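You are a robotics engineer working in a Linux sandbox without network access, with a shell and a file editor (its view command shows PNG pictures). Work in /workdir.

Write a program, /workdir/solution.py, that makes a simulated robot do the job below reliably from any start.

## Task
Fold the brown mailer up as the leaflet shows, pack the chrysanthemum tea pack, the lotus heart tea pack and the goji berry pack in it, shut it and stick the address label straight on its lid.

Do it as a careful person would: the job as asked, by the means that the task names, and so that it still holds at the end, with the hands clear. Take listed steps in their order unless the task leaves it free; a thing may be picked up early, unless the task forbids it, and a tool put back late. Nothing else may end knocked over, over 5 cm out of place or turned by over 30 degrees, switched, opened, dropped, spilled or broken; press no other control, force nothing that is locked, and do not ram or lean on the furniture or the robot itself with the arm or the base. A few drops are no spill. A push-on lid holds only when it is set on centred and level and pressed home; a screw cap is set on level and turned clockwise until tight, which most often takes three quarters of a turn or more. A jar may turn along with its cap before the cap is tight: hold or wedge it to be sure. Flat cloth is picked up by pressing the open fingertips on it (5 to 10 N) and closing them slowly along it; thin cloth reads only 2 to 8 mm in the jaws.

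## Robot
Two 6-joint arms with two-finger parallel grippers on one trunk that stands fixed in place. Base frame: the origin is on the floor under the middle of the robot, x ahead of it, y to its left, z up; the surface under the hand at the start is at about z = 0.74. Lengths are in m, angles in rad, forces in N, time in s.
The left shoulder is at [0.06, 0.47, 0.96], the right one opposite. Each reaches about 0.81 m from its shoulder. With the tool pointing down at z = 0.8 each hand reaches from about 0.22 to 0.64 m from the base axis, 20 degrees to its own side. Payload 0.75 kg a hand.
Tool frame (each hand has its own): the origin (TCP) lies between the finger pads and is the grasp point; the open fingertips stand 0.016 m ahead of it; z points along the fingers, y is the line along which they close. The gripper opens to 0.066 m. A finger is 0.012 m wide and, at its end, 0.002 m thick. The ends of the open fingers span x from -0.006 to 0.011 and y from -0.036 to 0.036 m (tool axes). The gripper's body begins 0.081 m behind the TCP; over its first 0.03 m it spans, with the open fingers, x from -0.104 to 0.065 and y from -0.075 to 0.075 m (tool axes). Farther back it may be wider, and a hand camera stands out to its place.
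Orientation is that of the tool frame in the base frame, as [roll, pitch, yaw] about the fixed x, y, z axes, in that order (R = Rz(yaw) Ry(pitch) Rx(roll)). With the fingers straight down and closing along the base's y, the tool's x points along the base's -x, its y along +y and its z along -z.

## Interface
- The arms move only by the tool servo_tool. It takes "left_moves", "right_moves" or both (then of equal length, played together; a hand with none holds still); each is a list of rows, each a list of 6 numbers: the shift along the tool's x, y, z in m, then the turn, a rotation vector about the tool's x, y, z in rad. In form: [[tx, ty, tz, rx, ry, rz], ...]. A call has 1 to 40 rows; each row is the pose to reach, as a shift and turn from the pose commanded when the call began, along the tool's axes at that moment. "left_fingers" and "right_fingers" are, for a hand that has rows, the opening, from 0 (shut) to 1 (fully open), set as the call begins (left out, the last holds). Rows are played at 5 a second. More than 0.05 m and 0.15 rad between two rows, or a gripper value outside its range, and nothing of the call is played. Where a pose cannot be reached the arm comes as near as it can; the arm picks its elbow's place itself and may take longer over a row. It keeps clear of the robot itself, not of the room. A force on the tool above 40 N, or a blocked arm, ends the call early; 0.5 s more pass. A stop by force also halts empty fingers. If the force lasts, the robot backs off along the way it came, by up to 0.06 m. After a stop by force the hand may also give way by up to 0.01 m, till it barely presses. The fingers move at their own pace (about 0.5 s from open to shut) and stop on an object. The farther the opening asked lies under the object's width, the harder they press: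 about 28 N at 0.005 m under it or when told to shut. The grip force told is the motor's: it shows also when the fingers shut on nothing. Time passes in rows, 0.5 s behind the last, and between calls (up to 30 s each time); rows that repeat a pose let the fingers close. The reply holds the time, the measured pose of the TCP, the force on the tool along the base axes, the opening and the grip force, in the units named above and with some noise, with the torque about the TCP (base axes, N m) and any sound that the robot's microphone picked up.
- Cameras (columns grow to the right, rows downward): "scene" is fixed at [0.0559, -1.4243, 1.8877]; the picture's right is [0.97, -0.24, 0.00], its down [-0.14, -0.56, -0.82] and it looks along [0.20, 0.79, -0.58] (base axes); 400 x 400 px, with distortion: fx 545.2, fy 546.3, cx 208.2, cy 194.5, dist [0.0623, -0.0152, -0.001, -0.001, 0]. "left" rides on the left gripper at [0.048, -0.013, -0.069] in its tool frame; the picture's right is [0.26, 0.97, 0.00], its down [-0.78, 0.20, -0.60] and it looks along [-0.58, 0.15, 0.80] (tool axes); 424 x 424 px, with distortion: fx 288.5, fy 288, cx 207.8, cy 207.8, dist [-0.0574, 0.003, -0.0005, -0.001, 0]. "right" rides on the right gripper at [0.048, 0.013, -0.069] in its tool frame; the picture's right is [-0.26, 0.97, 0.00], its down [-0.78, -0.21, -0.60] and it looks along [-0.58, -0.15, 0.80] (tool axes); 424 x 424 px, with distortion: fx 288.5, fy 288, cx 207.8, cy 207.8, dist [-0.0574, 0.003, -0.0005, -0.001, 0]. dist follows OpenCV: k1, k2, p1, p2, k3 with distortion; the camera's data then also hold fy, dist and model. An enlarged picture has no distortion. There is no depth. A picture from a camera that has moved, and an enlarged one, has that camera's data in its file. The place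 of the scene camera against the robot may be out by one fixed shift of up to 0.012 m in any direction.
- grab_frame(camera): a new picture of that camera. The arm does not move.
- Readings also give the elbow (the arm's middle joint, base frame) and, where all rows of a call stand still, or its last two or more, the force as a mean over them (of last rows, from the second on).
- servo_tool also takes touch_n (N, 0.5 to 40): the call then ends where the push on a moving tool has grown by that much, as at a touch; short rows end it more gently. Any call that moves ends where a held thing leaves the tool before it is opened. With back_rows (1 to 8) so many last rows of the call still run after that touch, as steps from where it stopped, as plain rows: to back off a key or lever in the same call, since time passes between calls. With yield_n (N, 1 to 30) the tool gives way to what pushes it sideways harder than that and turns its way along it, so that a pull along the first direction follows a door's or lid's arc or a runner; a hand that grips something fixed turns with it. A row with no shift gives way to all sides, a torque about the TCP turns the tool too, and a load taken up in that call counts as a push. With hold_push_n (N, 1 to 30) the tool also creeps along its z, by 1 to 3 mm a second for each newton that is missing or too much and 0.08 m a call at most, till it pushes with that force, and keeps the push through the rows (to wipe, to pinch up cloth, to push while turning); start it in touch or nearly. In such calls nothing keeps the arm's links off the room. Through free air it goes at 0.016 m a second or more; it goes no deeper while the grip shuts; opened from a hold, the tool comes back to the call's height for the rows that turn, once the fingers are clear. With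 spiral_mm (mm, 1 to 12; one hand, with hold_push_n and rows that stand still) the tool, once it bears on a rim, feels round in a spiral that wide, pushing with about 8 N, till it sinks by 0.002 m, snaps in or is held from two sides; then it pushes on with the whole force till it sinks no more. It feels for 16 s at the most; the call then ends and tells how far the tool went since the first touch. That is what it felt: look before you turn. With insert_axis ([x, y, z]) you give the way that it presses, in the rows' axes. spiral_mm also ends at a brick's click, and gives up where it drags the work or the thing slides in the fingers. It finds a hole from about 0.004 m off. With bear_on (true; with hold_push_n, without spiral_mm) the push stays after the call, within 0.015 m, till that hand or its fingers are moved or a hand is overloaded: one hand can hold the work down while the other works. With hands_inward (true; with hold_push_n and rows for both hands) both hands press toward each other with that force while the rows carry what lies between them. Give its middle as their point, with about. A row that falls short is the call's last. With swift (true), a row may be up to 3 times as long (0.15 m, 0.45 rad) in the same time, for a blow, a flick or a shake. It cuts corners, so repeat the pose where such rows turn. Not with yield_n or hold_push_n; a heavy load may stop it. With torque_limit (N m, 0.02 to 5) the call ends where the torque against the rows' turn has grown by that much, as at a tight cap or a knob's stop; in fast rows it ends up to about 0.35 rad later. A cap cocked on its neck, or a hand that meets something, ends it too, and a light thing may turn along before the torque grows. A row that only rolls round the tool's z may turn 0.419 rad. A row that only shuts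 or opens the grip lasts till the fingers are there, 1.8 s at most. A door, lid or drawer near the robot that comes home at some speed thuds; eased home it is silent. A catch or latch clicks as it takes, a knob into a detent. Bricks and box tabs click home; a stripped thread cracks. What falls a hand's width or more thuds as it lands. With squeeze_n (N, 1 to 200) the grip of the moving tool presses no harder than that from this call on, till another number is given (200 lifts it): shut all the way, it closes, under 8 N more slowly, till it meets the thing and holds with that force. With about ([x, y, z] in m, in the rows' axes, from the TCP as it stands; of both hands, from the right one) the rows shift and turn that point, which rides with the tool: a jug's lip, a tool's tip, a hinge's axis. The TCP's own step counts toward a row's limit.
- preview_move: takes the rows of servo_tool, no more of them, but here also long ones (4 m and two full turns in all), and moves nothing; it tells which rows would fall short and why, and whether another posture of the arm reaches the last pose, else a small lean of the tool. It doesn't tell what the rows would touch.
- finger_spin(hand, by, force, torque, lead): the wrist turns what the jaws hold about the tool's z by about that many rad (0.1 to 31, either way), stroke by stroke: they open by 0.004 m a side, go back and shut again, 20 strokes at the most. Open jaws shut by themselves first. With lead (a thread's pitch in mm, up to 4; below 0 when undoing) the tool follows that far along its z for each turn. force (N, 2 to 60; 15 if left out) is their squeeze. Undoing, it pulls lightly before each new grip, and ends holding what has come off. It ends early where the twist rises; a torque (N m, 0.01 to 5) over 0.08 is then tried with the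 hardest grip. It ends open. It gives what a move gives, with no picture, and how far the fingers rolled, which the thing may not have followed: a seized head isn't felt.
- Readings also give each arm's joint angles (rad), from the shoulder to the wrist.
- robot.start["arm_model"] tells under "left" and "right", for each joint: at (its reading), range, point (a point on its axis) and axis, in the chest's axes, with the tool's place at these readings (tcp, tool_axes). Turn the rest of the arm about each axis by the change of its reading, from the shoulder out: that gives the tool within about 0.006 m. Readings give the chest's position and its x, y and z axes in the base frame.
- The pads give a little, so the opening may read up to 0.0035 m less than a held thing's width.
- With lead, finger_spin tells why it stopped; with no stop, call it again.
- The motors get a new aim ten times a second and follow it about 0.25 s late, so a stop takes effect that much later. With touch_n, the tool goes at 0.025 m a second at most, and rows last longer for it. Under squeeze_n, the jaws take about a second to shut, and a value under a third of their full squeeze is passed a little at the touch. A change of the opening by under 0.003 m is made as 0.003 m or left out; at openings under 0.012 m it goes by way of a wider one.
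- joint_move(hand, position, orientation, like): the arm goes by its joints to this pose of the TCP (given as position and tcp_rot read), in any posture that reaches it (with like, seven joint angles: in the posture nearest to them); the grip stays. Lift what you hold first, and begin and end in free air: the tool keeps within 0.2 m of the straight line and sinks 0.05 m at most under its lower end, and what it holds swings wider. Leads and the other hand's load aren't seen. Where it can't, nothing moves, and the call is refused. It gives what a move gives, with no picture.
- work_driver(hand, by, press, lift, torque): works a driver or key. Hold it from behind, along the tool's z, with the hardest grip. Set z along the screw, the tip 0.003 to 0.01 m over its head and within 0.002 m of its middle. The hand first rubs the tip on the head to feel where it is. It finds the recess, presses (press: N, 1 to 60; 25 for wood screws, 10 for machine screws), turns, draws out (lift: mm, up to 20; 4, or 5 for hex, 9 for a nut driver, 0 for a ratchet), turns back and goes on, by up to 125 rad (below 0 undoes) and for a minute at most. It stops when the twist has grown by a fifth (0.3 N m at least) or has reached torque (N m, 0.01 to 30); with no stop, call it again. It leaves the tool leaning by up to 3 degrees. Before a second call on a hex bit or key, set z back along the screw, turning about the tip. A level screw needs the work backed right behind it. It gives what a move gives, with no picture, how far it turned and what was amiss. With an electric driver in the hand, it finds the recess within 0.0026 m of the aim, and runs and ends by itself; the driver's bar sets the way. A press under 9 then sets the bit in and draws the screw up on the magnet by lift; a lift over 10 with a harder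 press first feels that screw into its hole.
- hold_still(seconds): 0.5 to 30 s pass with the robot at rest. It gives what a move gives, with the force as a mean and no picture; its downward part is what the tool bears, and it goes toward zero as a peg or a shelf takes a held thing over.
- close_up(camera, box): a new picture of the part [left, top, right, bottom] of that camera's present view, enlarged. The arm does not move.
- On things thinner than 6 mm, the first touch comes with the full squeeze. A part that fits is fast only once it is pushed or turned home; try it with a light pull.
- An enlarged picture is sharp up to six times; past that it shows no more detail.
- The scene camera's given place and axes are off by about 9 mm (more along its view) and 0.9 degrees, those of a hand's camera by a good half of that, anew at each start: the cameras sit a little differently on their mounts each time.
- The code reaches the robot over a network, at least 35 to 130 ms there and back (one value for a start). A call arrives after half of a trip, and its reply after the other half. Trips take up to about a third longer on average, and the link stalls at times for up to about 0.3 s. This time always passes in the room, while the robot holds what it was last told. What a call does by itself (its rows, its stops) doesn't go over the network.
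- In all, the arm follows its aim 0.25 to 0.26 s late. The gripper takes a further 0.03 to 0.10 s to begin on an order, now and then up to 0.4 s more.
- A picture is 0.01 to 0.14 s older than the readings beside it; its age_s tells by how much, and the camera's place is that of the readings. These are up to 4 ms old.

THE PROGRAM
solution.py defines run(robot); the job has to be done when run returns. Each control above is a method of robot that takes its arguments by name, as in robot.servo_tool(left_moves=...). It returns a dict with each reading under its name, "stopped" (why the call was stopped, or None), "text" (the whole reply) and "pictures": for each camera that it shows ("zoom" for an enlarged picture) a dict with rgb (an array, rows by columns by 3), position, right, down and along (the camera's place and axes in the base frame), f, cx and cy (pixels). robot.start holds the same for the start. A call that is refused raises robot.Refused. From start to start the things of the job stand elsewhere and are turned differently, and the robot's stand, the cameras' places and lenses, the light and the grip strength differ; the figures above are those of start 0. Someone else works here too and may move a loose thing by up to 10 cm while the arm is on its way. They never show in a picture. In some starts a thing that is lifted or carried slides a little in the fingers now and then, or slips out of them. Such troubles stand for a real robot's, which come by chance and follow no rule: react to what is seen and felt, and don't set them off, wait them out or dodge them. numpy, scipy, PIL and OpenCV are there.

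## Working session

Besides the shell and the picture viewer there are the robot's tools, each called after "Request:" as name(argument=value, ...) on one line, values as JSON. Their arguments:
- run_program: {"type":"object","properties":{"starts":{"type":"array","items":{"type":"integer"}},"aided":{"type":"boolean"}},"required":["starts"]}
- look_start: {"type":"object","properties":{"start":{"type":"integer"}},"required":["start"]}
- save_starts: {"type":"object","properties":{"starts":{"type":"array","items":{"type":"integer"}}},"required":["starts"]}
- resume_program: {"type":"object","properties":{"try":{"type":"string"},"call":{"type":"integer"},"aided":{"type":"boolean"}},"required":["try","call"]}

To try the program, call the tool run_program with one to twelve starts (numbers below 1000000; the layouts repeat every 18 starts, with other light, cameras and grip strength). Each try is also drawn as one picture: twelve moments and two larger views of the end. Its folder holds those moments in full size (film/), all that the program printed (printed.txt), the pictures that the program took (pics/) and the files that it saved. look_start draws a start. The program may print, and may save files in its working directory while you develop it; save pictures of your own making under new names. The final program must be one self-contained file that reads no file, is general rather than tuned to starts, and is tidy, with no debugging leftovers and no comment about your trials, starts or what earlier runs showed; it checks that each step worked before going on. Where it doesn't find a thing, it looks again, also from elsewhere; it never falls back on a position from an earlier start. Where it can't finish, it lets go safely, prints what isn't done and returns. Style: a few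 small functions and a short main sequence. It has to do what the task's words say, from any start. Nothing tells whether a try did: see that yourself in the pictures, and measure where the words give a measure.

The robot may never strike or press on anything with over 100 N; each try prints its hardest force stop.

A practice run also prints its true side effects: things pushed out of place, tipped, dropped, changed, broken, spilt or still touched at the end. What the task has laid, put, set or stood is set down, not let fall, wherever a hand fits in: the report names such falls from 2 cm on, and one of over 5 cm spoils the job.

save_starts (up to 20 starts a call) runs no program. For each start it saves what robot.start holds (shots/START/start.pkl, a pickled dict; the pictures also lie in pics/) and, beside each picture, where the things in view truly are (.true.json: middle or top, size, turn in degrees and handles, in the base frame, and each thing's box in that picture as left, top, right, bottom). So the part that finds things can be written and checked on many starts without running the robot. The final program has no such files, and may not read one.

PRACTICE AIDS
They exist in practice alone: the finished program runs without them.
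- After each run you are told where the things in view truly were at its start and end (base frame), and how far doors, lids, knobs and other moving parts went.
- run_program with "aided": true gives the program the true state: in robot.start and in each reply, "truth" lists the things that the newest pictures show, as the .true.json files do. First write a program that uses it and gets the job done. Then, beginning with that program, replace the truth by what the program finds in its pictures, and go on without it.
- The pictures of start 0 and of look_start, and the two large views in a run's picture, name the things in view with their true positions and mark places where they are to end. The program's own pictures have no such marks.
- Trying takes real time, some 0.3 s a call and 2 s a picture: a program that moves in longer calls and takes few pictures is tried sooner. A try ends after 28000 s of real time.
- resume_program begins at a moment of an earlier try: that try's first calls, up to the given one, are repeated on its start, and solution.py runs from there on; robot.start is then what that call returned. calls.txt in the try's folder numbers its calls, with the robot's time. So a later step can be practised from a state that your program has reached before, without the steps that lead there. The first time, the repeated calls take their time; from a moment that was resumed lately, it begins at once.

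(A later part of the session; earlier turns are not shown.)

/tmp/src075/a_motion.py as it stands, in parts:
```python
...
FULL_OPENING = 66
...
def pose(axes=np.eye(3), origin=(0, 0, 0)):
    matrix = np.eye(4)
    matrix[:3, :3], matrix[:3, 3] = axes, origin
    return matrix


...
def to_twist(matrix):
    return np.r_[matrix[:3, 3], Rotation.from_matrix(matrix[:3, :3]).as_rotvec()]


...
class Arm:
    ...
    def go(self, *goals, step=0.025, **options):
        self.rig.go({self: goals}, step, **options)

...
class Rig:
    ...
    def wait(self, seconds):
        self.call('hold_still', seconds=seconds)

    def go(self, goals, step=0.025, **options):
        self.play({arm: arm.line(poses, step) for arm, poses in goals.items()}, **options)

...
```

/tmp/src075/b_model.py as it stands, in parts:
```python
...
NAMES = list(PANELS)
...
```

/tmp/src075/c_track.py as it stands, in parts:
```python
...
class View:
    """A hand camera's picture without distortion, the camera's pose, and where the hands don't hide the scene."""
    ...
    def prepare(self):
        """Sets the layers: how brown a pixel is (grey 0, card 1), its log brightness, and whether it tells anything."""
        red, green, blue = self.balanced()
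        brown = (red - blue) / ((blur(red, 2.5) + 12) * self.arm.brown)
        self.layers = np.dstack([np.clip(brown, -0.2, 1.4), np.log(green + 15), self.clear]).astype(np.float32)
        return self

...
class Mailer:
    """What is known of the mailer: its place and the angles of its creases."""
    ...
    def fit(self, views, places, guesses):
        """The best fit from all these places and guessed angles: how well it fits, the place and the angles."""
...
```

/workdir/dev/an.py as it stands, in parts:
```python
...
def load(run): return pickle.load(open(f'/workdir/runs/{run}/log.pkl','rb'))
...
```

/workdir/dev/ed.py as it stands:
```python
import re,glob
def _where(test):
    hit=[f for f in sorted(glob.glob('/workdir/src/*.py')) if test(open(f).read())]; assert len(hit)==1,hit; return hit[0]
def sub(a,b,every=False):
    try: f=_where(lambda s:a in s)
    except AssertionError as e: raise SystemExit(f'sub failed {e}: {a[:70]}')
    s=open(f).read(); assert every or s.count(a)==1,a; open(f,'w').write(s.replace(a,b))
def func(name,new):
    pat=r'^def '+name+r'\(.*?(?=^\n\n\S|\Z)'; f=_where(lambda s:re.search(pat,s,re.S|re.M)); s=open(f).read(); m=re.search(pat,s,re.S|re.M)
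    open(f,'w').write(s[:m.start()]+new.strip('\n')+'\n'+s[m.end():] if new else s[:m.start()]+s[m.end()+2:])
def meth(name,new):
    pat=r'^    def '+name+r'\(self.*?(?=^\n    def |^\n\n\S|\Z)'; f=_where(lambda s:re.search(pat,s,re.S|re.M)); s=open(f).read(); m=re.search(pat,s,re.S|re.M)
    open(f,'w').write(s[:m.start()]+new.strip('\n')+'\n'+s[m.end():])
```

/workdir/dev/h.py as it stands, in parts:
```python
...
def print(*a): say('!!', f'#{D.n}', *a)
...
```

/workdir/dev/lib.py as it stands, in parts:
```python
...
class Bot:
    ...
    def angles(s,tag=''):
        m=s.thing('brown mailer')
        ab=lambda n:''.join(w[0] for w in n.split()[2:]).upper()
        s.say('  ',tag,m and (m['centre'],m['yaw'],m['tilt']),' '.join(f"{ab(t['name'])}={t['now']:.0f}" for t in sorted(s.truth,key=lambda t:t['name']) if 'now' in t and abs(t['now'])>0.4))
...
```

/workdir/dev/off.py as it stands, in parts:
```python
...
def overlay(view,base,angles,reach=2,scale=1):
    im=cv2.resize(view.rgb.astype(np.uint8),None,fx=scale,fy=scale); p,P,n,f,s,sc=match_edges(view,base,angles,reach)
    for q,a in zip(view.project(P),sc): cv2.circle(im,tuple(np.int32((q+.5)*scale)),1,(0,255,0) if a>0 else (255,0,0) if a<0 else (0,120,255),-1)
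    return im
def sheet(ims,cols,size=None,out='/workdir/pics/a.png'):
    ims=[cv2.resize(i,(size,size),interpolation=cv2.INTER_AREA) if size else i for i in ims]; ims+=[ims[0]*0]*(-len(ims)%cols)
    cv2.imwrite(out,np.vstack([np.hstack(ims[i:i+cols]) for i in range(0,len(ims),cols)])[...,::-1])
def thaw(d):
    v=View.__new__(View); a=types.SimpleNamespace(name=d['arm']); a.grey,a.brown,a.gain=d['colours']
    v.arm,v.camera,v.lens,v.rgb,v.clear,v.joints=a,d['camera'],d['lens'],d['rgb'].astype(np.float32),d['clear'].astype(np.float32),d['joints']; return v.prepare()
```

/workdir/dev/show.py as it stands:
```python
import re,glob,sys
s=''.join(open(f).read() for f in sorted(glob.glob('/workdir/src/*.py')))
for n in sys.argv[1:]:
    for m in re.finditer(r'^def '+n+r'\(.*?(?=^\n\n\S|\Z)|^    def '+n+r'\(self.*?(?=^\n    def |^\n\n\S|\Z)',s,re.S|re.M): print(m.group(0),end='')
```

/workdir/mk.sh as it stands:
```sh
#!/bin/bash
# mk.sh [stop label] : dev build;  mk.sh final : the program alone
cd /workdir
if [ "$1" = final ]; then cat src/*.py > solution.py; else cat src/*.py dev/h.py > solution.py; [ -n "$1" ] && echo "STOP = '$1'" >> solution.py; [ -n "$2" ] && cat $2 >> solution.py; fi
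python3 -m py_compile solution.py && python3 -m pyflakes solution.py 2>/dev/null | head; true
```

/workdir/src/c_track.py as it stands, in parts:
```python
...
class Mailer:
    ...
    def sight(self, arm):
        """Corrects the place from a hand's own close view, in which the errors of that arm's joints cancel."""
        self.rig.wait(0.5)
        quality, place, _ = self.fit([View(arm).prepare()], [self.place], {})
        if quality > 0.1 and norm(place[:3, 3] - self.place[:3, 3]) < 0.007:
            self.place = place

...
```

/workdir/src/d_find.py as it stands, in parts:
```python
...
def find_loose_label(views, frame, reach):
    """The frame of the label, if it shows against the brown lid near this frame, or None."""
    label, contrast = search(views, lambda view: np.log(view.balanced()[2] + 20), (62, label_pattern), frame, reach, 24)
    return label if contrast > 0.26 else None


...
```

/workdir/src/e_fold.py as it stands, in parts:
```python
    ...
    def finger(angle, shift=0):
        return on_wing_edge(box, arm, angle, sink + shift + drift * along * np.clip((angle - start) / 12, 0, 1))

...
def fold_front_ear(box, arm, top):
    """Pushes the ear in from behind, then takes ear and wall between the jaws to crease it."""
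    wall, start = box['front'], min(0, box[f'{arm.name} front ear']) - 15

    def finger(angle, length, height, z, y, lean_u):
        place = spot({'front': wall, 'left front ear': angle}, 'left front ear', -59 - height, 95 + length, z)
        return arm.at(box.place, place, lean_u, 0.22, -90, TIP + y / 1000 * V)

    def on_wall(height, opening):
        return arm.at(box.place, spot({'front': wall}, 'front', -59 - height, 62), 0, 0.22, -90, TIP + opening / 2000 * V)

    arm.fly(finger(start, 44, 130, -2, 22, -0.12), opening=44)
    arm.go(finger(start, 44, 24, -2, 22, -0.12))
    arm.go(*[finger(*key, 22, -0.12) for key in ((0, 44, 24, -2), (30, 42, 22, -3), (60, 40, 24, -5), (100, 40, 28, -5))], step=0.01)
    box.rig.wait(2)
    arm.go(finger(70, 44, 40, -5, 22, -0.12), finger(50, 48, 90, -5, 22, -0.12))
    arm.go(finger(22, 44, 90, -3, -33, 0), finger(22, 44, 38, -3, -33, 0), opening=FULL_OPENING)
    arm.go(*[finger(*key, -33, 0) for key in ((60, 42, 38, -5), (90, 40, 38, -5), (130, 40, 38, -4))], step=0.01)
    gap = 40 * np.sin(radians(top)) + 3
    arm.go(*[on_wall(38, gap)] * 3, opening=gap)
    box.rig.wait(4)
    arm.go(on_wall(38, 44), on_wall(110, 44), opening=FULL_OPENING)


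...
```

View /workdir/pics/a.png

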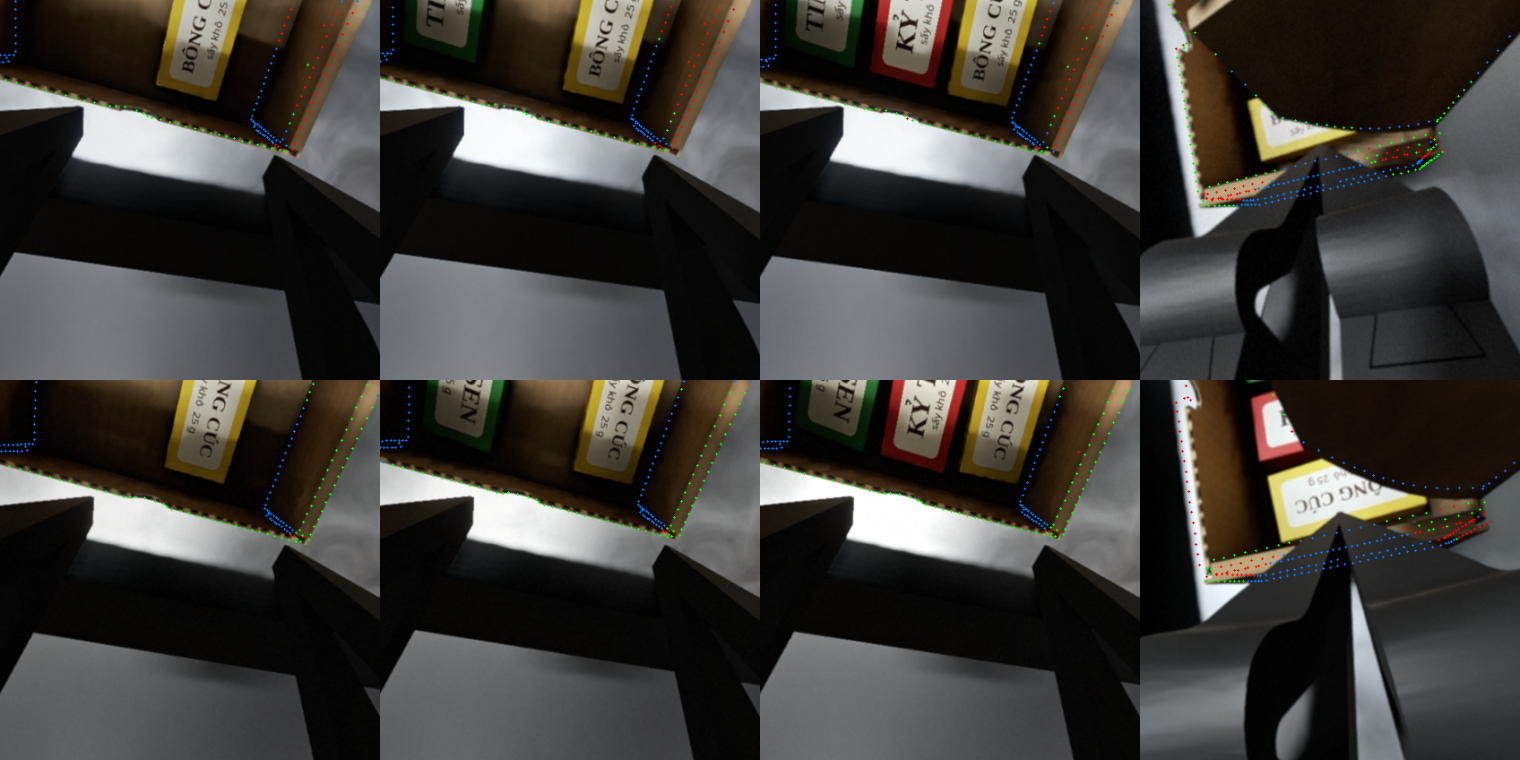

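```bash
cd /workdir; cat > /tmp/t.py <<'E'
import sys; sys.path.insert(0,'dev')
from off import *
ims=[]
for p in ('runs/076_start207/look_0463.pkl','runs/076_start207/look_0501.pkl','runs/076_start114/look_0458.pkl','runs/076_start114/look_0518.pkl'):
    d=pickle.load(open(p,'rb')); v=thaw(d['views'][-1]); b=Mailer(None,d['place']); b.angles,b.play=d['angles'],d['play']
    for dv in (-6,-3,0,3,6):
        q,pl,an=b.fit([v],[d['true'][0]@pose(origin=[0,dv/1000,0])],{}); print(p[-22:],dv,'%.3f'%q,to_twist(inv(d['true'][0])@pl)[[0,1,5]]*[1000,1000,57])
    ims.append(overlay(v,d['fit'][0],d['fit'][1],scale=2))
sheet(ims,2,760)
for p in sorted(glob.glob('runs/076_start*/sight_*.pkl')):
    d=pickle.load(open(p,'rb')); v=thaw(d['views'][0]); b=Mailer(None,d['place']); b.angles=d['angles']; b.play=dict.fromkeys(NAMES[1:],2.)
    o=''
    for ps in ([0],[-8,-4,0,4,8]):
        q,pl,an=b.fit([v],[d['place']@pose(origin=[0,dv/1000,0]) for dv in ps],{}); o+=' | q%.2f %s'%(q,(to_twist(inv(d['place'])@pl)[[0,1,5]]*[1000,1000,57]).round(1))
    print(p[9:],v.arm.name,o)
E
python3 /tmp/t.py
```

```text
start207/look_0463.pkl -6 0.264 [0.37 0.85 0.29]
start207/look_0463.pkl -3 0.264 [0.36 0.92 0.29]
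start207/look_0463.pkl 0 0.264 [0.35 0.97 0.3 ]
start207/look_0463.pkl 3 0.264 [0.31 1.01 0.29]
start207/look_0463.pkl 6 0.264 [0.33 1.08 0.31]
start207/look_0501.pkl -6 0.286 [-0.16  3.08  0.1 ]
start207/look_0501.pkl -3 0.283 [-0.16  3.42  0.14]
start207/look_0501.pkl 0 0.266 [-0.03  4.49  0.18]
start207/look_0501.pkl 3 0.260 [-0.01  5.11  0.14]
start207/look_0501.pkl 6 0.259 [0.   5.25 0.12]
start114/look_0458.pkl -6 0.268 [1.91 0.51 0.11]
start114/look_0458.pkl -3 0.268 [1.9  0.61 0.09]
start114/look_0458.pkl 0 0.267 [1.9  0.68 0.07]
start114/look_0458.pkl 3 0.268 [1.87 0.74 0.08]
start114/look_0458.pkl 6 0.266 [ 1.84  0.87 -0.04]
start114/look_0518.pkl -6 0.301 [ 1.24  1.66 -0.06]
start114/look_0518.pkl -3 0.304 [ 1.28  2.31 -0.21]
start114/look_0518.pkl 0 0.303 [ 1.3   2.61 -0.28]
start114/look_0518.pkl 3 0.278 [ 1.51  4.8  -0.17]
start114/look_0518.pkl 6 0.278 [ 1.49  4.86 -0.17]
start108/sight_0479.pkl left  | q0.34 [-0.7 -4.3 -0.2] | q0.34 [-0.7 -4.3 -0.2]
start108/sight_0512.pkl left  | q0.36 [-0.6 -4.1 -0.2] | q0.36 [-0.6 -4.1 -0.2]
start108/sight_0536.pkl left  | q0.30 [-0.4 -2.7 -0.3] | q0.34 [-0.  -4.1 -0.3]
start108/sight_0547.pkl right  | q0.17 [-0.2  1.1  0.1] | q0.17 [-0.2  1.1  0.1]
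start114/sight_0522.pkl left  | q0.36 [-0.7 -4.4 -0.4] | q0.36 [-0.8 -8.8 -0.4]
start114/sight_0554.pkl left  | q0.36 [-0.9 -3.9 -0.4] | q0.36 [-0.9 -8.3 -0.4]
start114/sight_0578.pkl left  | q0.37 [-0.7 -4.  -0.4] | q0.37 [-0.7 -8.5 -0.4]
start114/sight_0589.pkl right  | q0.09 [ 2.5 -0.7 -0.7] | q0.11 [-0.3 -2.8  1. ]
start122/sight_0481.pkl left  | q0.34 [ 0.6 -3.  -0.6] | q0.33 [ 0.6 -7.6 -0.6]
start122/sight_0516.pkl left  | q0.34 [-0.  -2.7 -0.7] | q0.33 [ 0.8 -7.1 -0.6]
start122/sight_0544.pkl left  | q0.35 [-0.2 -2.9 -0.7] | q0.32 [ 0.7 -7.3 -0.7]
start122/sight_0555.pkl right  | q0.23 [ 1.9  1.  -0.7] | q0.17 [ 1.1 -2.8 -0.5]
start123/sight_0482.pkl left  | q0.35 [-0.8 -0.  -0.4] | q0.35 [-0.8 -0.  -0.4]
start123/sight_0511.pkl left  | q0.33 [-1.4 -2.5 -0.3] | q0.35 [-3.1  1.7 -0.3]
start123/sight_0537.pkl left  | q0.33 [-0.9 -2.5 -0.3] | q0.35 [-1.3 -2.7 -0.3]
start123/sight_0548.pkl right  | q0.18 [-0.9 -0.8  0.4] | q0.18 [-0.9 -0.8  0.4]
start124/sight_0487.pkl left  | q0.35 [ 0.1 -2.1 -0.3] | q0.35 [-1.1 -2.  -0.3]
start124/sight_0519.pkl left  | q0.35 [-0.6 -2.1 -0.1] | q0.35 [-0.6 -2.5 -0.1]
start124/sight_0543.pkl left  | q0.37 [ 0.3 -2.  -0.2] | q0.37 [ 0.2 -2.1 -0.2]
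start124/sight_0554.pkl right  | q0.18 [-1.3 -0.6 -0.5] | q0.18 [-1.3 -0.6 -0.5]
start200/sight_0471.pkl left  | q0.36 [-4.3 -0.  -0.1] | q0.36 [-4.4  0.1 -0.1]
start200/sight_0500.pkl left  | q0.35 [-2.1 -3.9 -0.2] | q0.35 [-2.1 -4.  -0.2]
start200/sight_0524.pkl left  | q0.36 [-2.1 -4.3 -0.1] | q0.36 [-2.1 -4.3 -0.1]
start200/sight_0535.pkl right  | q0.20 [-0.3 -1.7  0.3] | q0.20 [-0.3 -1.8  0.2]
start201/sight_0474.pkl left  | q0.37 [-1.6 -1.3 -0.2] | q0.36 [-1.1 -5.3 -0.2]
start201/sight_0504.pkl left  | q0.36 [-0.9 -1.7 -0.1] | q0.36 [-0.9 -1.7 -0.1]
start201/sight_0528.pkl left  | q0.35 [-1.6 -1.   0. ] | q0.35 [-1.2 -5.7  0. ]
start201/sight_0539.pkl right  | q0.18 [-0.3 -0.1 -0. ] | q0.18 [-0.3 -0.1 -0. ]
start202/sight_0471.pkl left  | q0.36 [ 0.5 -1.  -0.1] | q0.35 [ 1.9 -5.  -0.1]
start202/sight_0503.pkl left  | q0.37 [ 1.1 -0.7 -0.3] | q0.35 [ 2.1 -5.  -0.3]
start202/sight_0529.pkl left  | q0.37 [ 1.  -1.3 -0.2] | q0.37 [ 1.  -1.3 -0.2]
start202/sight_0540.pkl right  | q0.19 [ 1.3 -0.6 -0.1] | q0.19 [ 1.3 -0.6 -0.1]
start203/sight_0471.pkl left  | q0.36 [-0.8 -2.5 -0.2] | q0.37 [-0.8 -7.1 -0.1]
start203/sight_0500.pkl left  | q0.36 [-0.5 -2.5 -0.2] | q0.36 [-0.5 -2.5 -0.2]
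start203/sight_0539.pkl left  | q0.36 [-0.4 -2.5 -0.2] | q0.37 [-0.4 -2.9 -0.2]
start203/sight_0550.pkl right  | q0.16 [ 0.3 -1.2 -0. ] | q0.16 [ 0.3 -1.2 -0. ]
start205/sight_0481.pkl left  | q0.34 [ 1.  -1.2 -0.2] | q0.34 [ 1.  -1.2 -0.2]
start205/sight_0516.pkl left  | q0.35 [-1.2 -0.5 -0.4] | q0.35 [-1.2 -0.5 -0.4]
start205/sight_0542.pkl left  | q0.35 [-0.7 -2.3 -0.5] | q0.35 [ 0.9 -2.  -0.5]
start205/sight_0553.pkl right  | q0.17 [ 0.6 -0.7 -0.3] | q0.17 [ 0.6 -0.7 -0.3]
start207/sight_0505.pkl left  | q0.10 [-2.1 -3.7 -0.3] | q0.34 [-0.9 -6.1 -0.4]
start207/sight_0535.pkl left  | q0.08 [-1.5 -2.1 -0.3] | q0.33 [-1.8 -6.5 -0.3]
start207/sight_0563.pkl left  | q0.10 [-0.7 -4.1 -0.3] | q0.33 [-1.3 -7.1 -0.3]
start207/sight_0574.pkl right  | q0.16 [-1.1 -0.8  0.2] | q0.16 [-1.1 -0.8  0.2]
start209/sight_0491.pkl left  | q0.36 [ 0.6 -2.7 -0. ] | q0.36 [ 0.6 -2.7 -0. ]
start209/sight_0521.pkl left  | q0.34 [ 0.8 -3.1 -0.2] | q0.34 [ 0.8 -3.1 -0.2]
start209/sight_0545.pkl left  | q0.33 [ 1.2 -3.1  0.1] | q0.34 [ 0.3 -3.3  0. ]
start209/sight_0556.pkl right  | q0.21 [-1.1  1.4  0.2] | q0.21 [-1.1  1.4  0.2]
```

View /workdir/pics/a.png

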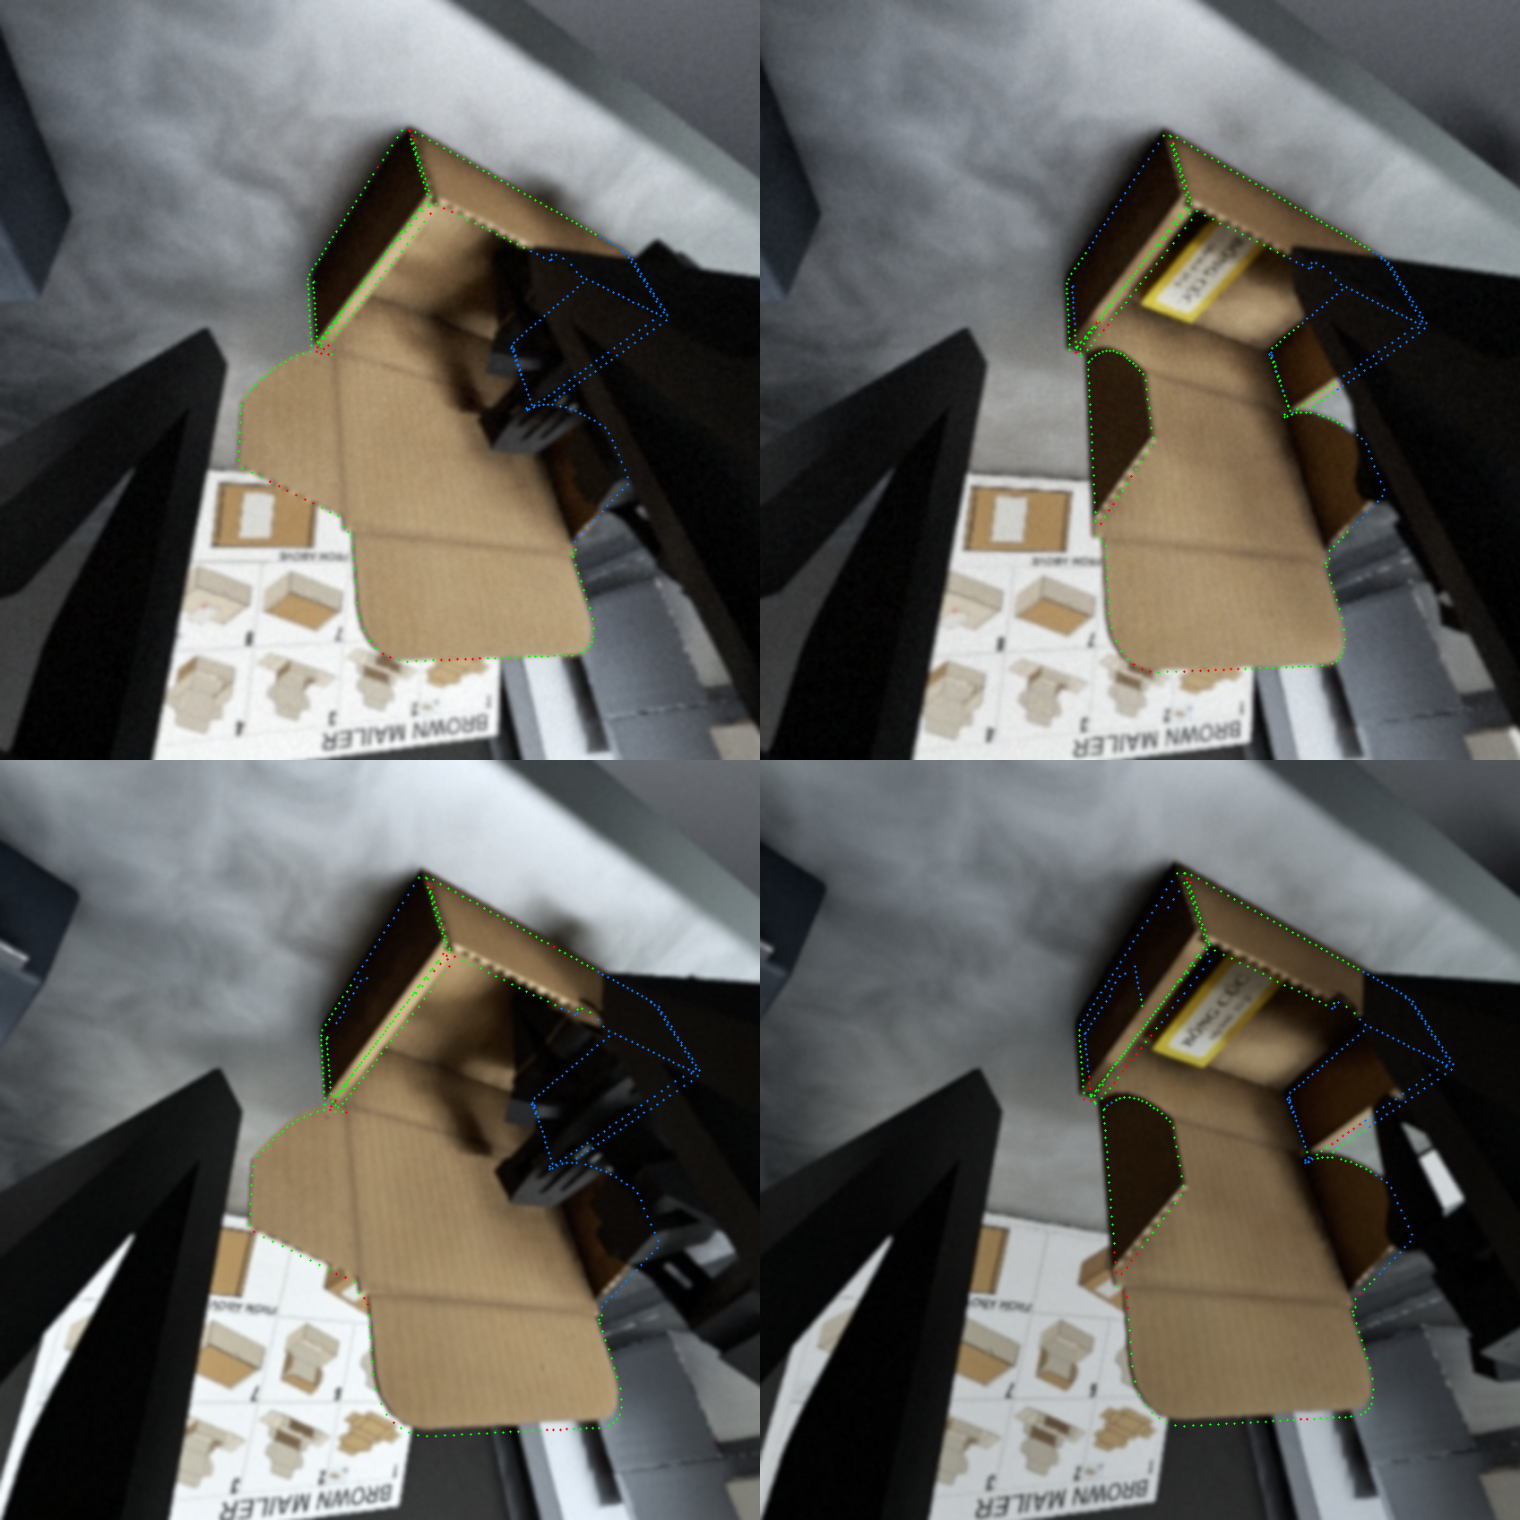

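```bash
cd /workdir; cat > /tmp/t.py <<'E'
import sys; sys.path.insert(0,'dev')
from off import *
import os
for p in sorted(glob.glob('runs/076_start*/sight_*.pkl')):
    d=pickle.load(open(p,'rb')); v=thaw(d['views'][0]); b=Mailer(None,d['place']); b.angles=d['angles']
    lk=[q for q in sorted(glob.glob(os.path.dirname(p)+'/look_*.pkl')) if q[-8:]<p[-8:]][-1]; L=pickle.load(open(lk,'rb')); b.play=L['play']
    if p.endswith('108/sight_0479.pkl'): print(b.play,{k:round(x,1) for k,x in b.angles.items()})
    o=''
    T=L['true'][0]
    for ps in ([0],[-4,0,4],[-8,-4,0,4,8]):
        q,pl,an=b.fit([v],[d['place']@pose(origin=[0,dv/1000,0]) for dv in ps],{}); o+=' | q%.2f %5.1f RO%.0f'%(q,to_twist(inv(T)@pl)[1]*1000,an['right outer'])
    print(p[14:],v.arm.name[0],'%5.1f'%(to_twist(inv(T)@d['place'])[1]*1000),o)
E
python3 /tmp/t.py; python3 dev/show.py fold_side latch_side shut fold_tuck
```

```text
{'front': 0.5, 'back': 2, 'lid': 1, 'tuck': 0.5, 'left front ear': 0.3, 'left back ear': 0.3, 'left wing': 2, 'left outer': 0.3, 'left top': 0.3, 'left inner': 0.3, 'right front ear': 0.3, 'right back ear': 0.3, 'right wing': 2, 'right outer': 0.3, 'right top': 0.3, 'right inner': 0.3} {'front': np.float64(90.0), 'back': np.float64(90.2), 'lid': np.float64(-2.6), 'tuck': np.float64(-0.7), 'left front ear': np.float64(90.0), 'left back ear': np.float64(90.0), 'left wing': np.float64(91.9), 'left outer': np.float64(90.2), 'left top': np.float64(92.0), 'left inner': np.float64(87.0), 'right front ear': np.float64(90.0), 'right back ear': np.float64(90.0), 'right wing': np.float64(88.3), 'right outer': np.float64(89.6), 'right top': np.float64(92.0), 'right inner': np.float64(87.0)}
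108/sight_0479.pkl l   1.4  | q0.34  -3.0 RO90 | q0.34  -3.0 RO90 | q0.34  -3.0 RO90
108/sight_0512.pkl l   1.4  | q0.35  -2.7 RO90 | q0.35  -2.8 RO90 | q0.35  -2.8 RO90
108/sight_0536.pkl l   1.7  | q0.33  -2.5 RO90 | q0.33  -2.5 RO90 | q0.33  -2.5 RO90
108/sight_0547.pkl r  -1.4  | q0.18   0.0 RO89 | q0.18   0.0 RO89 | q0.18   0.0 RO89
114/sight_0522.pkl l   4.8  | q0.36   0.0 RO90 | q0.36  -0.1 RO90 | q0.36  -0.1 RO90
114/sight_0554.pkl l   4.7  | q0.35   0.1 RO90 | q0.35   0.0 RO90 | q0.35   0.0 RO90
114/sight_0578.pkl l   4.7  | q0.35   0.1 RO90 | q0.35   0.1 RO90 | q0.35   0.1 RO90
114/sight_0589.pkl r  -0.1  | q0.10  -1.0 RO90 | q0.10  -1.0 RO90 | q0.10  -1.0 RO90
122/sight_0481.pkl l   3.4  | q0.34   0.0 RO90 | q0.34   0.0 RO90 | q0.34   0.0 RO90
122/sight_0516.pkl l   2.9  | q0.34  -0.1 RO90 | q0.34  -0.1 RO90 | q0.34  -0.1 RO90
122/sight_0544.pkl l   3.5  | q0.33   0.2 RO90 | q0.33   0.1 RO90 | q0.33  -0.0 RO90
122/sight_0555.pkl r   1.1  | q0.06   2.2 RO90 | q0.17  -1.2 RO90 | q0.17  -1.2 RO90
123/sight_0482.pkl l  -1.1  | q0.36   2.7 RO90 | q0.36   2.6 RO90 | q0.36   2.6 RO90
123/sight_0511.pkl l   0.9  | q0.34   2.3 RO89 | q0.34   2.3 RO89 | q0.34   2.3 RO89
123/sight_0537.pkl l   1.5  | q0.35   2.8 RO89 | q0.35   2.9 RO89 | q0.35   2.9 RO89
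123/sight_0548.pkl r   0.5  | q0.19  -0.2 RO90 | q0.19  -0.2 RO90 | q0.19  -0.2 RO90
124/sight_0487.pkl l  -0.1  | q0.36  -2.5 RO90 | q0.36  -2.4 RO90 | q0.36  -2.4 RO90
124/sight_0519.pkl l  -0.1  | q0.35  -2.5 RO90 | q0.36  -2.5 RO90 | q0.36  -2.6 RO90
124/sight_0543.pkl l   0.5  | q0.36  -1.9 RO90 | q0.36  -1.9 RO90 | q0.36  -1.9 RO90
124/sight_0554.pkl r  -0.1  | q0.16   0.0 RO90 | q0.16   0.0 RO90 | q0.16   0.0 RO90
200/sight_0471.pkl l   3.0  | q0.35   2.8 RO90 | q0.35   2.8 RO90 | q0.35   2.8 RO90
200/sight_0500.pkl l   3.5  | q0.35   3.6 RO90 | q0.35   3.5 RO90 | q0.35   3.5 RO90
200/sight_0524.pkl l   3.6  | q0.35   3.3 RO90 | q0.35   3.4 RO90 | q0.35   3.4 RO90
200/sight_0535.pkl r   2.4  | q0.20   0.8 RO90 | q0.20   0.8 RO90 | q0.20   0.8 RO90
201/sight_0474.pkl l   1.5  | q0.36   0.4 RO89 | q0.36   0.5 RO89 | q0.36   0.2 RO89
201/sight_0504.pkl l   2.8  | q0.36   1.2 RO89 | q0.36   1.2 RO89 | q0.36   1.2 RO89
201/sight_0528.pkl l   1.8  | q0.34   0.8 RO89 | q0.34   0.9 RO89 | q0.35   0.6 RO89
201/sight_0539.pkl r   0.5  | q0.18   0.5 RO89 | q0.18   0.5 RO89 | q0.18   0.5 RO89
202/sight_0471.pkl l   0.6  | q0.36  -1.0 RO90 | q0.36  -0.9 RO90 | q0.36  -0.9 RO90
202/sight_0503.pkl l   0.7  | q0.35  -0.7 RO90 | q0.35  -0.6 RO90 | q0.35  -0.6 RO90
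202/sight_0529.pkl l   0.6  | q0.36  -1.2 RO90 | q0.36  -1.1 RO90 | q0.36  -1.3 RO90
202/sight_0540.pkl r  -0.1  | q0.20  -0.7 RO90 | q0.20  -0.7 RO90 | q0.20  -0.7 RO90
203/sight_0471.pkl l   1.1  | q0.36  -1.5 RO90 | q0.36  -1.6 RO90 | q0.36  -1.6 RO90
203/sight_0500.pkl l   1.1  | q0.37  -1.5 RO90 | q0.37  -1.5 RO90 | q0.37  -1.5 RO90
203/sight_0539.pkl l   0.7  | q0.36  -2.0 RO90 | q0.36  -2.0 RO90 | q0.36  -2.0 RO90
203/sight_0550.pkl r  -0.2  | q0.16  -1.3 RO90 | q0.16  -1.3 RO90 | q0.16  -1.3 RO90
205/sight_0481.pkl l  -3.5  | q0.33  -1.0 RO90 | q0.33  -1.0 RO90 | q0.33  -0.9 RO90
205/sight_0516.pkl l  -0.9  | q0.34  -1.5 RO90 | q0.34  -1.4 RO90 | q0.34  -1.4 RO90
205/sight_0542.pkl l   1.2  | q0.35  -1.3 RO89 | q0.35  -1.2 RO89 | q0.35  -1.2 RO89
205/sight_0553.pkl r  -1.4  | q0.16  -1.9 RO89 | q0.16  -1.9 RO89 | q0.16  -1.9 RO89
207/sight_0505.pkl l   5.2  | q0.08   6.3 RO90 | q0.35  -1.6 RO90 | q0.35  -1.6 RO90
207/sight_0535.pkl l   5.6  | q0.10   6.3 RO90 | q0.35  -1.2 RO90 | q0.35  -1.3 RO90
207/sight_0563.pkl l   5.2  | q0.08   6.3 RO90 | q0.35  -2.1 RO90 | q0.35  -2.1 RO90
207/sight_0574.pkl r   1.4  | q0.16   0.7 RO90 | q0.16   0.7 RO90 | q0.16   0.7 RO90
209/sight_0491.pkl l   0.5  | q0.36   1.7 RO90 | q0.36   1.7 RO90 | q0.36   1.7 RO90
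209/sight_0521.pkl l   0.8  | q0.35   1.4 RO90 | q0.35   1.5 RO90 | q0.35   1.5 RO90
209/sight_0545.pkl l   0.6  | q0.35   1.4 RO89 | q0.35   1.5 RO89 | q0.35   1.5 RO89
209/sight_0556.pkl r  -0.7  | q0.18   0.9 RO89 | q0.18   1.0 RO89 | q0.18   1.0 RO89
def fold_side(box, arm):
    """Folds one side's ears in and rolls its double wall over them."""
    outer, top, inner = (f'{arm.name} {panel}' for panel in ('outer', 'top', 'inner'))

    def lift(_):
        clamp(box, arm.other)
        lift_side(box, arm)
        box.know({top: 3, inner: 3}, 5)

    def roll(_):
        set_back_wall(box, arm, 86, 91)
        clamp(box, arm.other)
        box.rig.clicks = 0
        wrap_side(box, arm)
        latch_side(box, arm)

    def locked():
        if box.rig.clicks:
            box.know({top: 82, inner: 98}, 0.3)
            return creases_within(box, {outer: ((50, 70, 90), 80, 100)}, arm)
        box.look(arm, guesses={outer: range(30, 91, 10), top: range(0, 76, 15), inner: range(10, 111, 20)})
        box.look(arm, guesses={'back': range(55, 100, 5)})

    fold_ears(box, arm)
    achieve(box, f'lift the {arm.name} side', lift, lambda: creases_within(box, {outer: (range(0, 75, 5), 24, 90), 'back': (range(55, 100, 5), 40, 110)}, arm))
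    achieve(box, f'roll the {arm.name} side in', roll, locked)
    achieve(box, f'press the {arm.name} side home', lambda _: seat_side(box, arm), lambda: box.rig.clicks >= 2)
    box.know({outer: 90, top: 92, inner: 87, f'{arm.name} front ear': 90, f'{arm.name} back ear': 90}, 0.3)
    box.know({'front': 90}, 0.5)
    box.know({'back': 89}, 2)
def latch_side(box, arm):
    """Pinches the double wall, rising until its tabs slip over the floor, then slides down till they click home."""
    def pinch(z):
        return arm.at(box.place, [-5, 95, z], -0.17, 0, 0)

    for squeeze in (16, 20, 24):
        for z in range(17, 39, 3):
            arm.go(*[pinch(z)] * 5, opening=0, squeeze_n=squeeze)
            if arm.opening() < 10.5:
                break
        for force in range(6, 31, 6):
            if box.rig.clicks < 2 and arm.opening() < 13 and arm.reading('ft_force')[2] < 27:
                arm.go(*[(pinch(z - force / 2), -force * UP)] * 2, step=0.004)
        arm.go(pinch(z - 7))
        if box.rig.clicks >= 2:
            break
        arm.go(*[pinch(17)] * 4, opening=arm.opening() + 3)
    arm.go(pinch(z - 7), pinch(z - 7), pinch(90), opening=26, squeeze_n=200)
def shut(box):
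    arm, holder = box.rig.arms

    def hold():
        hold_down(box, holder, [8, 94.5, 71], 0, 0.88, -90, 23)

    def fold(attempt):
        hold()
        fold_tuck(box, arm, 100 + 8 * attempt)

    def close(_):
        hold()
        push_lid(box, arm)
        tuck_in(box, arm)
        holder.go(holder.goal(), *[holder.goal() @ pose(origin=-back * UP) for back in (0.01, 0.02, 0.06)])
        arm.rise(0.06)

    box.look()
    achieve(box, 'fold the tuck flap', fold, lambda: creases_within(box, {'tuck': (range(0, 90, 5), 45, 90)}, arm))
    achieve(box, 'shut the lid', close, lambda: creases_within(box, {'lid': (range(22, 98, 5), 87, 100), 'tuck': ((55, 70, 88), 0, 120)}))
def fold_tuck(box, arm, top):
    """Takes the tuck flap by its side edge and turns it over."""
    def jaws(angle, v=62):
        flap = box.place @ folded({**box.angles, 'tuck': angle})['tuck']
        return tool_at(flap, [284.7, arm.side * v, 1.5], [-0.3, -arm.side, 0], U)

    start = box['tuck']
    arm.fly(jaws(start, 130), opening=36)
    arm.go(jaws(start))
    arm.take_card()
    arm.go(*[jaws(angle) for angle in np.linspace(start, top, 9)[1:]])
    box.rig.wait(3)
    arm.go(jaws(top - 15), jaws(top - 30))
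    arm.go(jaws(top - 30), jaws(top - 30), jaws(top - 30, 160), opening=36)
```

```bash
cd /workdir; cat > /tmp/e.py <<'E'
from ed import *
sub("""        quality, place, _ = self.fit([View(arm).prepare()], [self.place], {})
        if quality > 0.1 and norm(place[:3, 3] - self.place[:3, 3]) < 0.007:""",
"""        places = [self.place @ pose(origin=shift * V) for shift in (-0.004, 0, 0.004)]
        quality, place, _ = self.fit([View(arm).prepare()], places, {})
        if quality > 0.11 and norm(place[:3, 3] - self.place[:3, 3]) < 0.01:""")
sub("""    box.rig.wait(4)
    arm.go(*[finger(130, 42, -2)] * 2, finger(100, 40, -2), finger(60, 44, -4), finger(25, 110, -10), opening=FULL_OPENING)""",
"""    box.rig.wait(4)
    arm.go(finger(top, 32, -2, opening))
    arm.go(*[finger(130, 36, -2)] * 2, finger(100, 38, -2), finger(60, 44, -4), finger(25, 110, -10), opening=FULL_OPENING)""")
sub("return label if contrast > 0.26 else None","return label if contrast > 0.28 else None")
E
PYTHONPATH=$PYTHONPATH:dev python3 /tmp/e.py; ./mk.sh; rm -rf runs/07[0-4]*/pics; df -h . | tail -1
```

```text
/dev/vda        252G  6.8G   75G   9% /
```

Request:
run_program(starts=[205,114,204,206,208,210,211,212,213,214,215,216], aided=true)

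```text
start 205: the program ran to its end; ended at 1148 s after 660 calls; force stops 0; side effects: none; picture: runs/077_start205/film.png
truly, at the start (base frame, m): brown mailer middle [0.302, 0.036, 0.741], turned -68.0 degrees; chrysanthemum tea pack middle [0.363, 0.433, 0.756], turned -93.0 degrees; brown mailer inside top [0.305, 0.038, 0.743], turned -68.0 degrees; lotus heart tea pack middle [0.451, 0.423, 0.756], turned -100.0 degrees; goji berry pack middle [0.538, 0.413, 0.756], turned -94.0 degrees; address label middle [0.371, -0.346, 0.815], turned -102.0 degrees; brown mailer front wall middle [0.217, 0.002, 0.741], turned to -0.0 degrees (shut 90.0, open 0.0); brown mailer back wall middle [0.387, 0.07, 0.741], turned to 0.0 degrees (shut 90.0, open 0.0); brown mailer right outer wall middle [0.35, -0.085, 0.741], turned to 0.0 degrees (shut 90.0, open 0.0); brown mailer right front ear middle [0.263, -0.11, 0.741], turned to -0.0 degrees (shut 90.0, open 0.0); brown mailer right back ear middle [0.43, -0.043, 0.741], turned to 0.0 degrees (shut 90.0, open 0.0); brown mailer right wall top middle [0.363, -0.119, 0.741], turned to -0.0 degrees (shut 90.0, open 0.0); brown mailer left outer wall middle [0.253, 0.158, 0.741], turned to 0.0 degrees (shut 90.0, open 0.0); brown mailer left front ear middle [0.173, 0.115, 0.741], turned to -0.0 degrees (shut 90.0, open 0.0); brown mailer left back ear middle [0.34, 0.182, 0.741], turned to 0.0 degrees (shut 90.0, open 0.0); brown mailer right inner wall middle [0.377, -0.152, 0.741], turned to -0.0 degrees (shut 90.0, open 0.0)
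truly, at the end (base frame, m): address label middle [0.329, -0.023, 0.806], turned -92.0 degrees; brown mailer right wall top middle [0.327, -0.097, 0.806], turned to 92.0 degrees (shut 90.0, open 0.0); brown mailer left wall top middle [0.33, 0.094, 0.807], turned to 90.3 degrees (shut 90.0, open 0.0); brown mailer right outer wall middle [0.327, -0.1, 0.774], turned to 89.6 degrees (shut 90.0, open 0.0); brown mailer right lid wing middle [0.328, -0.088, 0.78], turned to 92.1 degrees (shut 90.0, open 0.0); brown mailer right inner wall middle [0.327, -0.093, 0.774], turned to 87.4 degrees (shut 90.0, open 0.0); brown mailer left outer wall middle [0.33, 0.097, 0.774], turned to 89.6 degrees (shut 90.0, open 0.0); brown mailer left lid wing middle [0.331, 0.085, 0.78], turned to 92.2 degrees (shut 90.0, open 0.0); brown mailer left inner wall middle [0.33, 0.09, 0.774], turned to 89.1 degrees (shut 90.0, open 0.0); brown mailer lid middle [0.329, -0.001, 0.804], turned to 91.5 degrees (shut 90.0, open 0.0); brown mailer front wall middle [0.269, -0.001, 0.774], turned to 89.4 degrees (shut 90.0, open 0.0); brown mailer back wall middle [0.387, -0.002, 0.774], turned to 90.8 degrees (shut 90.0, open 0.0); label feeder middle [0.41, -0.353, 0.777], turned -103.0 degrees; tea board middle [0.451, 0.423, 0.744], turned -96.0 degrees
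truly, parts that move: brown mailer front wall turns from 90 (shut) to 0 (open) degrees: -0 at the start, -0 to 147 on the way, 89.4 at the end; brown mailer back wall turns from 90 (shut) to 0 (open) degrees: 0 at the start, 0 to 155.9 on the way, 90.8 at the end; brown mailer right outer wall turns from 90 (shut) to 0 (open) degrees: 0 at the start, 0 to 90.4 on the way, 89.6 at the end; brown mailer right front ear turns from 90 (shut) to 0 (open) degrees: -0 at the start, -27.9 to 153.8 on the way, 89.5 at the end; brown mailer right back ear turns from 90 (shut) to 0 (open) degrees: 0 at the start, -54.3 to 162.5 on the way, 89.5 at the end; brown mailer right wall top turns from 90 (shut) to 0 (open) degrees: -0 at the start, -0.1 to 99.3 on the way, 92 at the end; brown mailer left outer wall turns from 90 (shut) to 0 (open) degrees: 0 at the start, -0.2 to 90.4 on the way, 89.6 at the end; brown mailer left front ear turns from 90 (shut) to 0 (open) degrees: -0 at the start, -27.9 to 153.9 on the way, 89.5 at the end

start 114: the program ran to its end; ended at 1223 s after 754 calls; force stops 0; side effects: none; picture: runs/077_start114/film.png
truly, at the start (base frame, m): brown mailer middle [0.312, 0.101, 0.741], turned -96.0 degrees; chrysanthemum tea pack middle [0.397, 0.464, 0.756], turned -88.0 degrees; brown mailer inside top [0.316, 0.1, 0.743], turned -96.0 degrees; lotus heart tea pack middle [0.485, 0.462, 0.756], turned -95.0 degrees; goji berry pack middle [0.573, 0.46, 0.756], turned -89.0 degrees; address label middle [0.339, -0.233, 0.815], turned -108.0 degrees; brown mailer right outer wall middle [0.299, -0.03, 0.741], turned to 0.0 degrees (shut 90.0, open 0.0); brown mailer right front ear middle [0.21, -0.011, 0.741],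 turned to -0.0 degrees (shut 90.0, open 0.0); brown mailer right wall top middle [0.295, -0.065, 0.741], turned to -0.0 degrees (shut 90.0, open 0.0); brown mailer front wall middle [0.221, 0.11, 0.741], turned to 0.0 degrees (shut 90.0, open 0.0); brown mailer right back ear middle [0.389, -0.029, 0.741], turned to 0.0 degrees (shut 90.0, open 0.0); brown mailer right inner wall middle [0.292, -0.101, 0.741], turned to -0.0 degrees (shut 90.0, open 0.0); brown mailer back wall middle [0.403, 0.091, 0.741], turned to -0.0 degrees (shut 90.0, open 0.0); brown mailer right lid wing middle [0.482, -0.028, 0.741], turned to 0.0 degrees (shut 90.0, open 0.0); brown mailer left outer wall middle [0.325, 0.231, 0.741], turned to 0.0 degrees (shut 90.0, open 0.0); brown mailer left front ear middle [0.234, 0.23, 0.741], turned to -0.0 degrees (shut 90.0, open 0.0)
truly, at the end (base frame, m): address label middle [0.298, 0.062, 0.806], turned -88.0 degrees; brown mailer left wall top middle [0.294, 0.178, 0.807], turned to 90.4 degrees (shut 90.0, open 0.0); brown mailer right wall top middle [0.306, -0.012, 0.806], turned to 92.1 degrees (shut 90.0, open 0.0); brown mailer left lid wing middle [0.295, 0.169, 0.78], turned to 90.8 degrees (shut 90.0, open 0.0); brown mailer left outer wall middle [0.294, 0.181, 0.774], turned to 89.6 degrees (shut 90.0, open 0.0); brown mailer left inner wall middle [0.294, 0.174, 0.774], turned to 89.0 degrees (shut 90.0, open 0.0); brown mailer right outer wall middle [0.307, -0.016, 0.774], turned to 89.6 degrees (shut 90.0, open 0.0); brown mailer right lid wing middle [0.307, -0.002, 0.78], turned to 94.8 degrees (shut 90.0, open 0.0); brown mailer right inner wall middle [0.306, -0.009, 0.774], turned to 87.3 degrees (shut 90.0, open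 0.0); brown mailer lid middle [0.301, 0.083, 0.804], turned to 91.2 degrees (shut 90.0, open 0.0); brown mailer front wall middle [0.241, 0.079, 0.774], turned to 89.3 degrees (shut 90.0, open 0.0); brown mailer tuck flap middle [0.244, 0.079, 0.773], turned to 88.4 degrees (shut 90.0, open 0.0); brown mailer back wall middle [0.358, 0.086, 0.774], turned to 91.1 degrees (shut 90.0, open 0.0); label feeder middle [0.378, -0.244, 0.777], turned -109.0 degrees; tea board middle [0.485, 0.462, 0.744], turned -91.0 degrees
truly, parts that move: brown mailer right outer wall turns from 90 (shut) to 0 (open) degrees: 0 at the start, 0 to 90.4 on the way, 89.6 at the end; brown mailer right front ear turns from 90 (shut) to 0 (open) degrees: -0 at the start, -12.1 to 153.8 on the way, 89.5 at the end; brown mailer right wall top turns from 90 (shut) to 0 (open) degrees: -0 at the start, -0.1 to 99.6 on the way, 92.1 at the end; brown mailer front wall turns from 90 (shut) to 0 (open) degrees: 0 at the start, 0 to 140.7 on the way, 89.3 at the end; brown mailer right back ear turns from 90 (shut) to 0 (open) degrees: 0 at the start, -62.8 to 163 on the way, 89.5 at the end; brown mailer right inner wall turns from 90 (shut) to 0 (open) degrees: -0 at the start, -0 to 107.6 on the way, 87.3 at the end; brown mailer back wall turns from 90 (shut) to 0 (open) degrees: -0 at the start, -0 to 158.1 on the way, 91.1 at the end; brown mailer right lid wing turns from 90 (shut) to 0 (open) degrees: 0 at the start, -3 to 163.3 on the way, 94.8 at the end

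start 204: the program ran to its end; ended at 1098 s after 663 calls; force stops 0; side effects: none; picture: runs/077_start204/film.png
truly, at the start (base frame, m): brown mailer middle [0.312, 0.101, 0.741], turned -96.0 degrees; chrysanthemum tea pack middle [0.397, 0.464, 0.756], turned -88.0 degrees; brown mailer inside top [0.316, 0.1, 0.743], turned -96.0 degrees; lotus heart tea pack middle [0.484, 0.462, 0.756], turned -95.0 degrees; goji berry pack middle [0.572, 0.46, 0.756], turned -89.0 degrees; address label middle [0.339, -0.232, 0.815], turned -108.0 degrees; brown mailer left inner wall middle [0.332, 0.302, 0.742], turned to -0.0 degrees (shut 90.0, open 0.0); tea board middle [0.484, 0.462, 0.744], turned -91.0 degrees; brown mailer right outer wall middle [0.299, -0.03, 0.741], turned to 0.0 degrees (shut 90.0, open 0.0); brown mailer right wall top middle [0.295, -0.065, 0.741], turned to -0.0 degrees (shut 90.0, open 0.0); brown mailer right front ear middle [0.21, -0.011, 0.741], turned to -0.0 degrees (shut 90.0, open 0.0); brown mailer left wall top middle [0.328, 0.267, 0.742], turned to -0.0 degrees (shut 90.0, open 0.0); brown mailer right inner wall middle [0.292, -0.1, 0.741], turned to -0.0 degrees (shut 90.0, open 0.0); brown mailer right back ear middle [0.389, -0.029, 0.741], turned to 0.0 degrees (shut 90.0, open 0.0); brown mailer front wall middle [0.221, 0.11, 0.741], turned to 0.0 degrees (shut 90.0, open 0.0); brown mailer left outer wall middle [0.325, 0.231, 0.741], turned to 0.0 degrees (shut 90.0, open 0.0)
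truly, at the end (base frame, m): address label middle [0.301, 0.061, 0.806], turned -87.0 degrees; brown mailer left wall top middle [0.294, 0.176, 0.806], turned to 91.3 degrees (shut 90.0, open 0.0); brown mailer right wall top middle [0.308, -0.013, 0.806], turned to 92.2 degrees (shut 90.0, open 0.0); brown mailer left outer wall middle [0.294, 0.18, 0.774], turned to 89.6 degrees (shut 90.0, open 0.0); brown mailer left lid wing middle [0.296, 0.167, 0.78], turned to 92.2 degrees (shut 90.0, open 0.0); brown mailer left inner wall middle [0.295, 0.173, 0.774], turned to 88.1 degrees (shut 90.0, open 0.0); brown mailer right lid wing middle [0.308, -0.005, 0.78], turned to 90.6 degrees (shut 90.0, open 0.0); brown mailer right outer wall middle [0.308, -0.017, 0.774], turned to 89.6 degrees (shut 90.0, open 0.0); brown mailer right inner wall middle [0.308, -0.01, 0.774], turned to 87.1 degrees (shut 90.0, open 0.0); brown mailer lid middle [0.302, 0.082, 0.804], turned to 91.5 degrees (shut 90.0, open 0.0); brown mailer front wall middle [0.242, 0.077, 0.774], turned to 89.4 degrees (shut 90.0, open 0.0); brown mailer tuck flap middle [0.245, 0.077, 0.773], turned to 88.1 degrees (shut 90.0, open 0.0); brown mailer back wall middle [0.359, 0.086, 0.774], turned to 90.8 degrees (shut 90.0, open 0.0); label feeder middle [0.379, -0.241, 0.777], turned -107.0 degrees; tea board middle [0.484, 0.462, 0.744], turned -91.0 degrees
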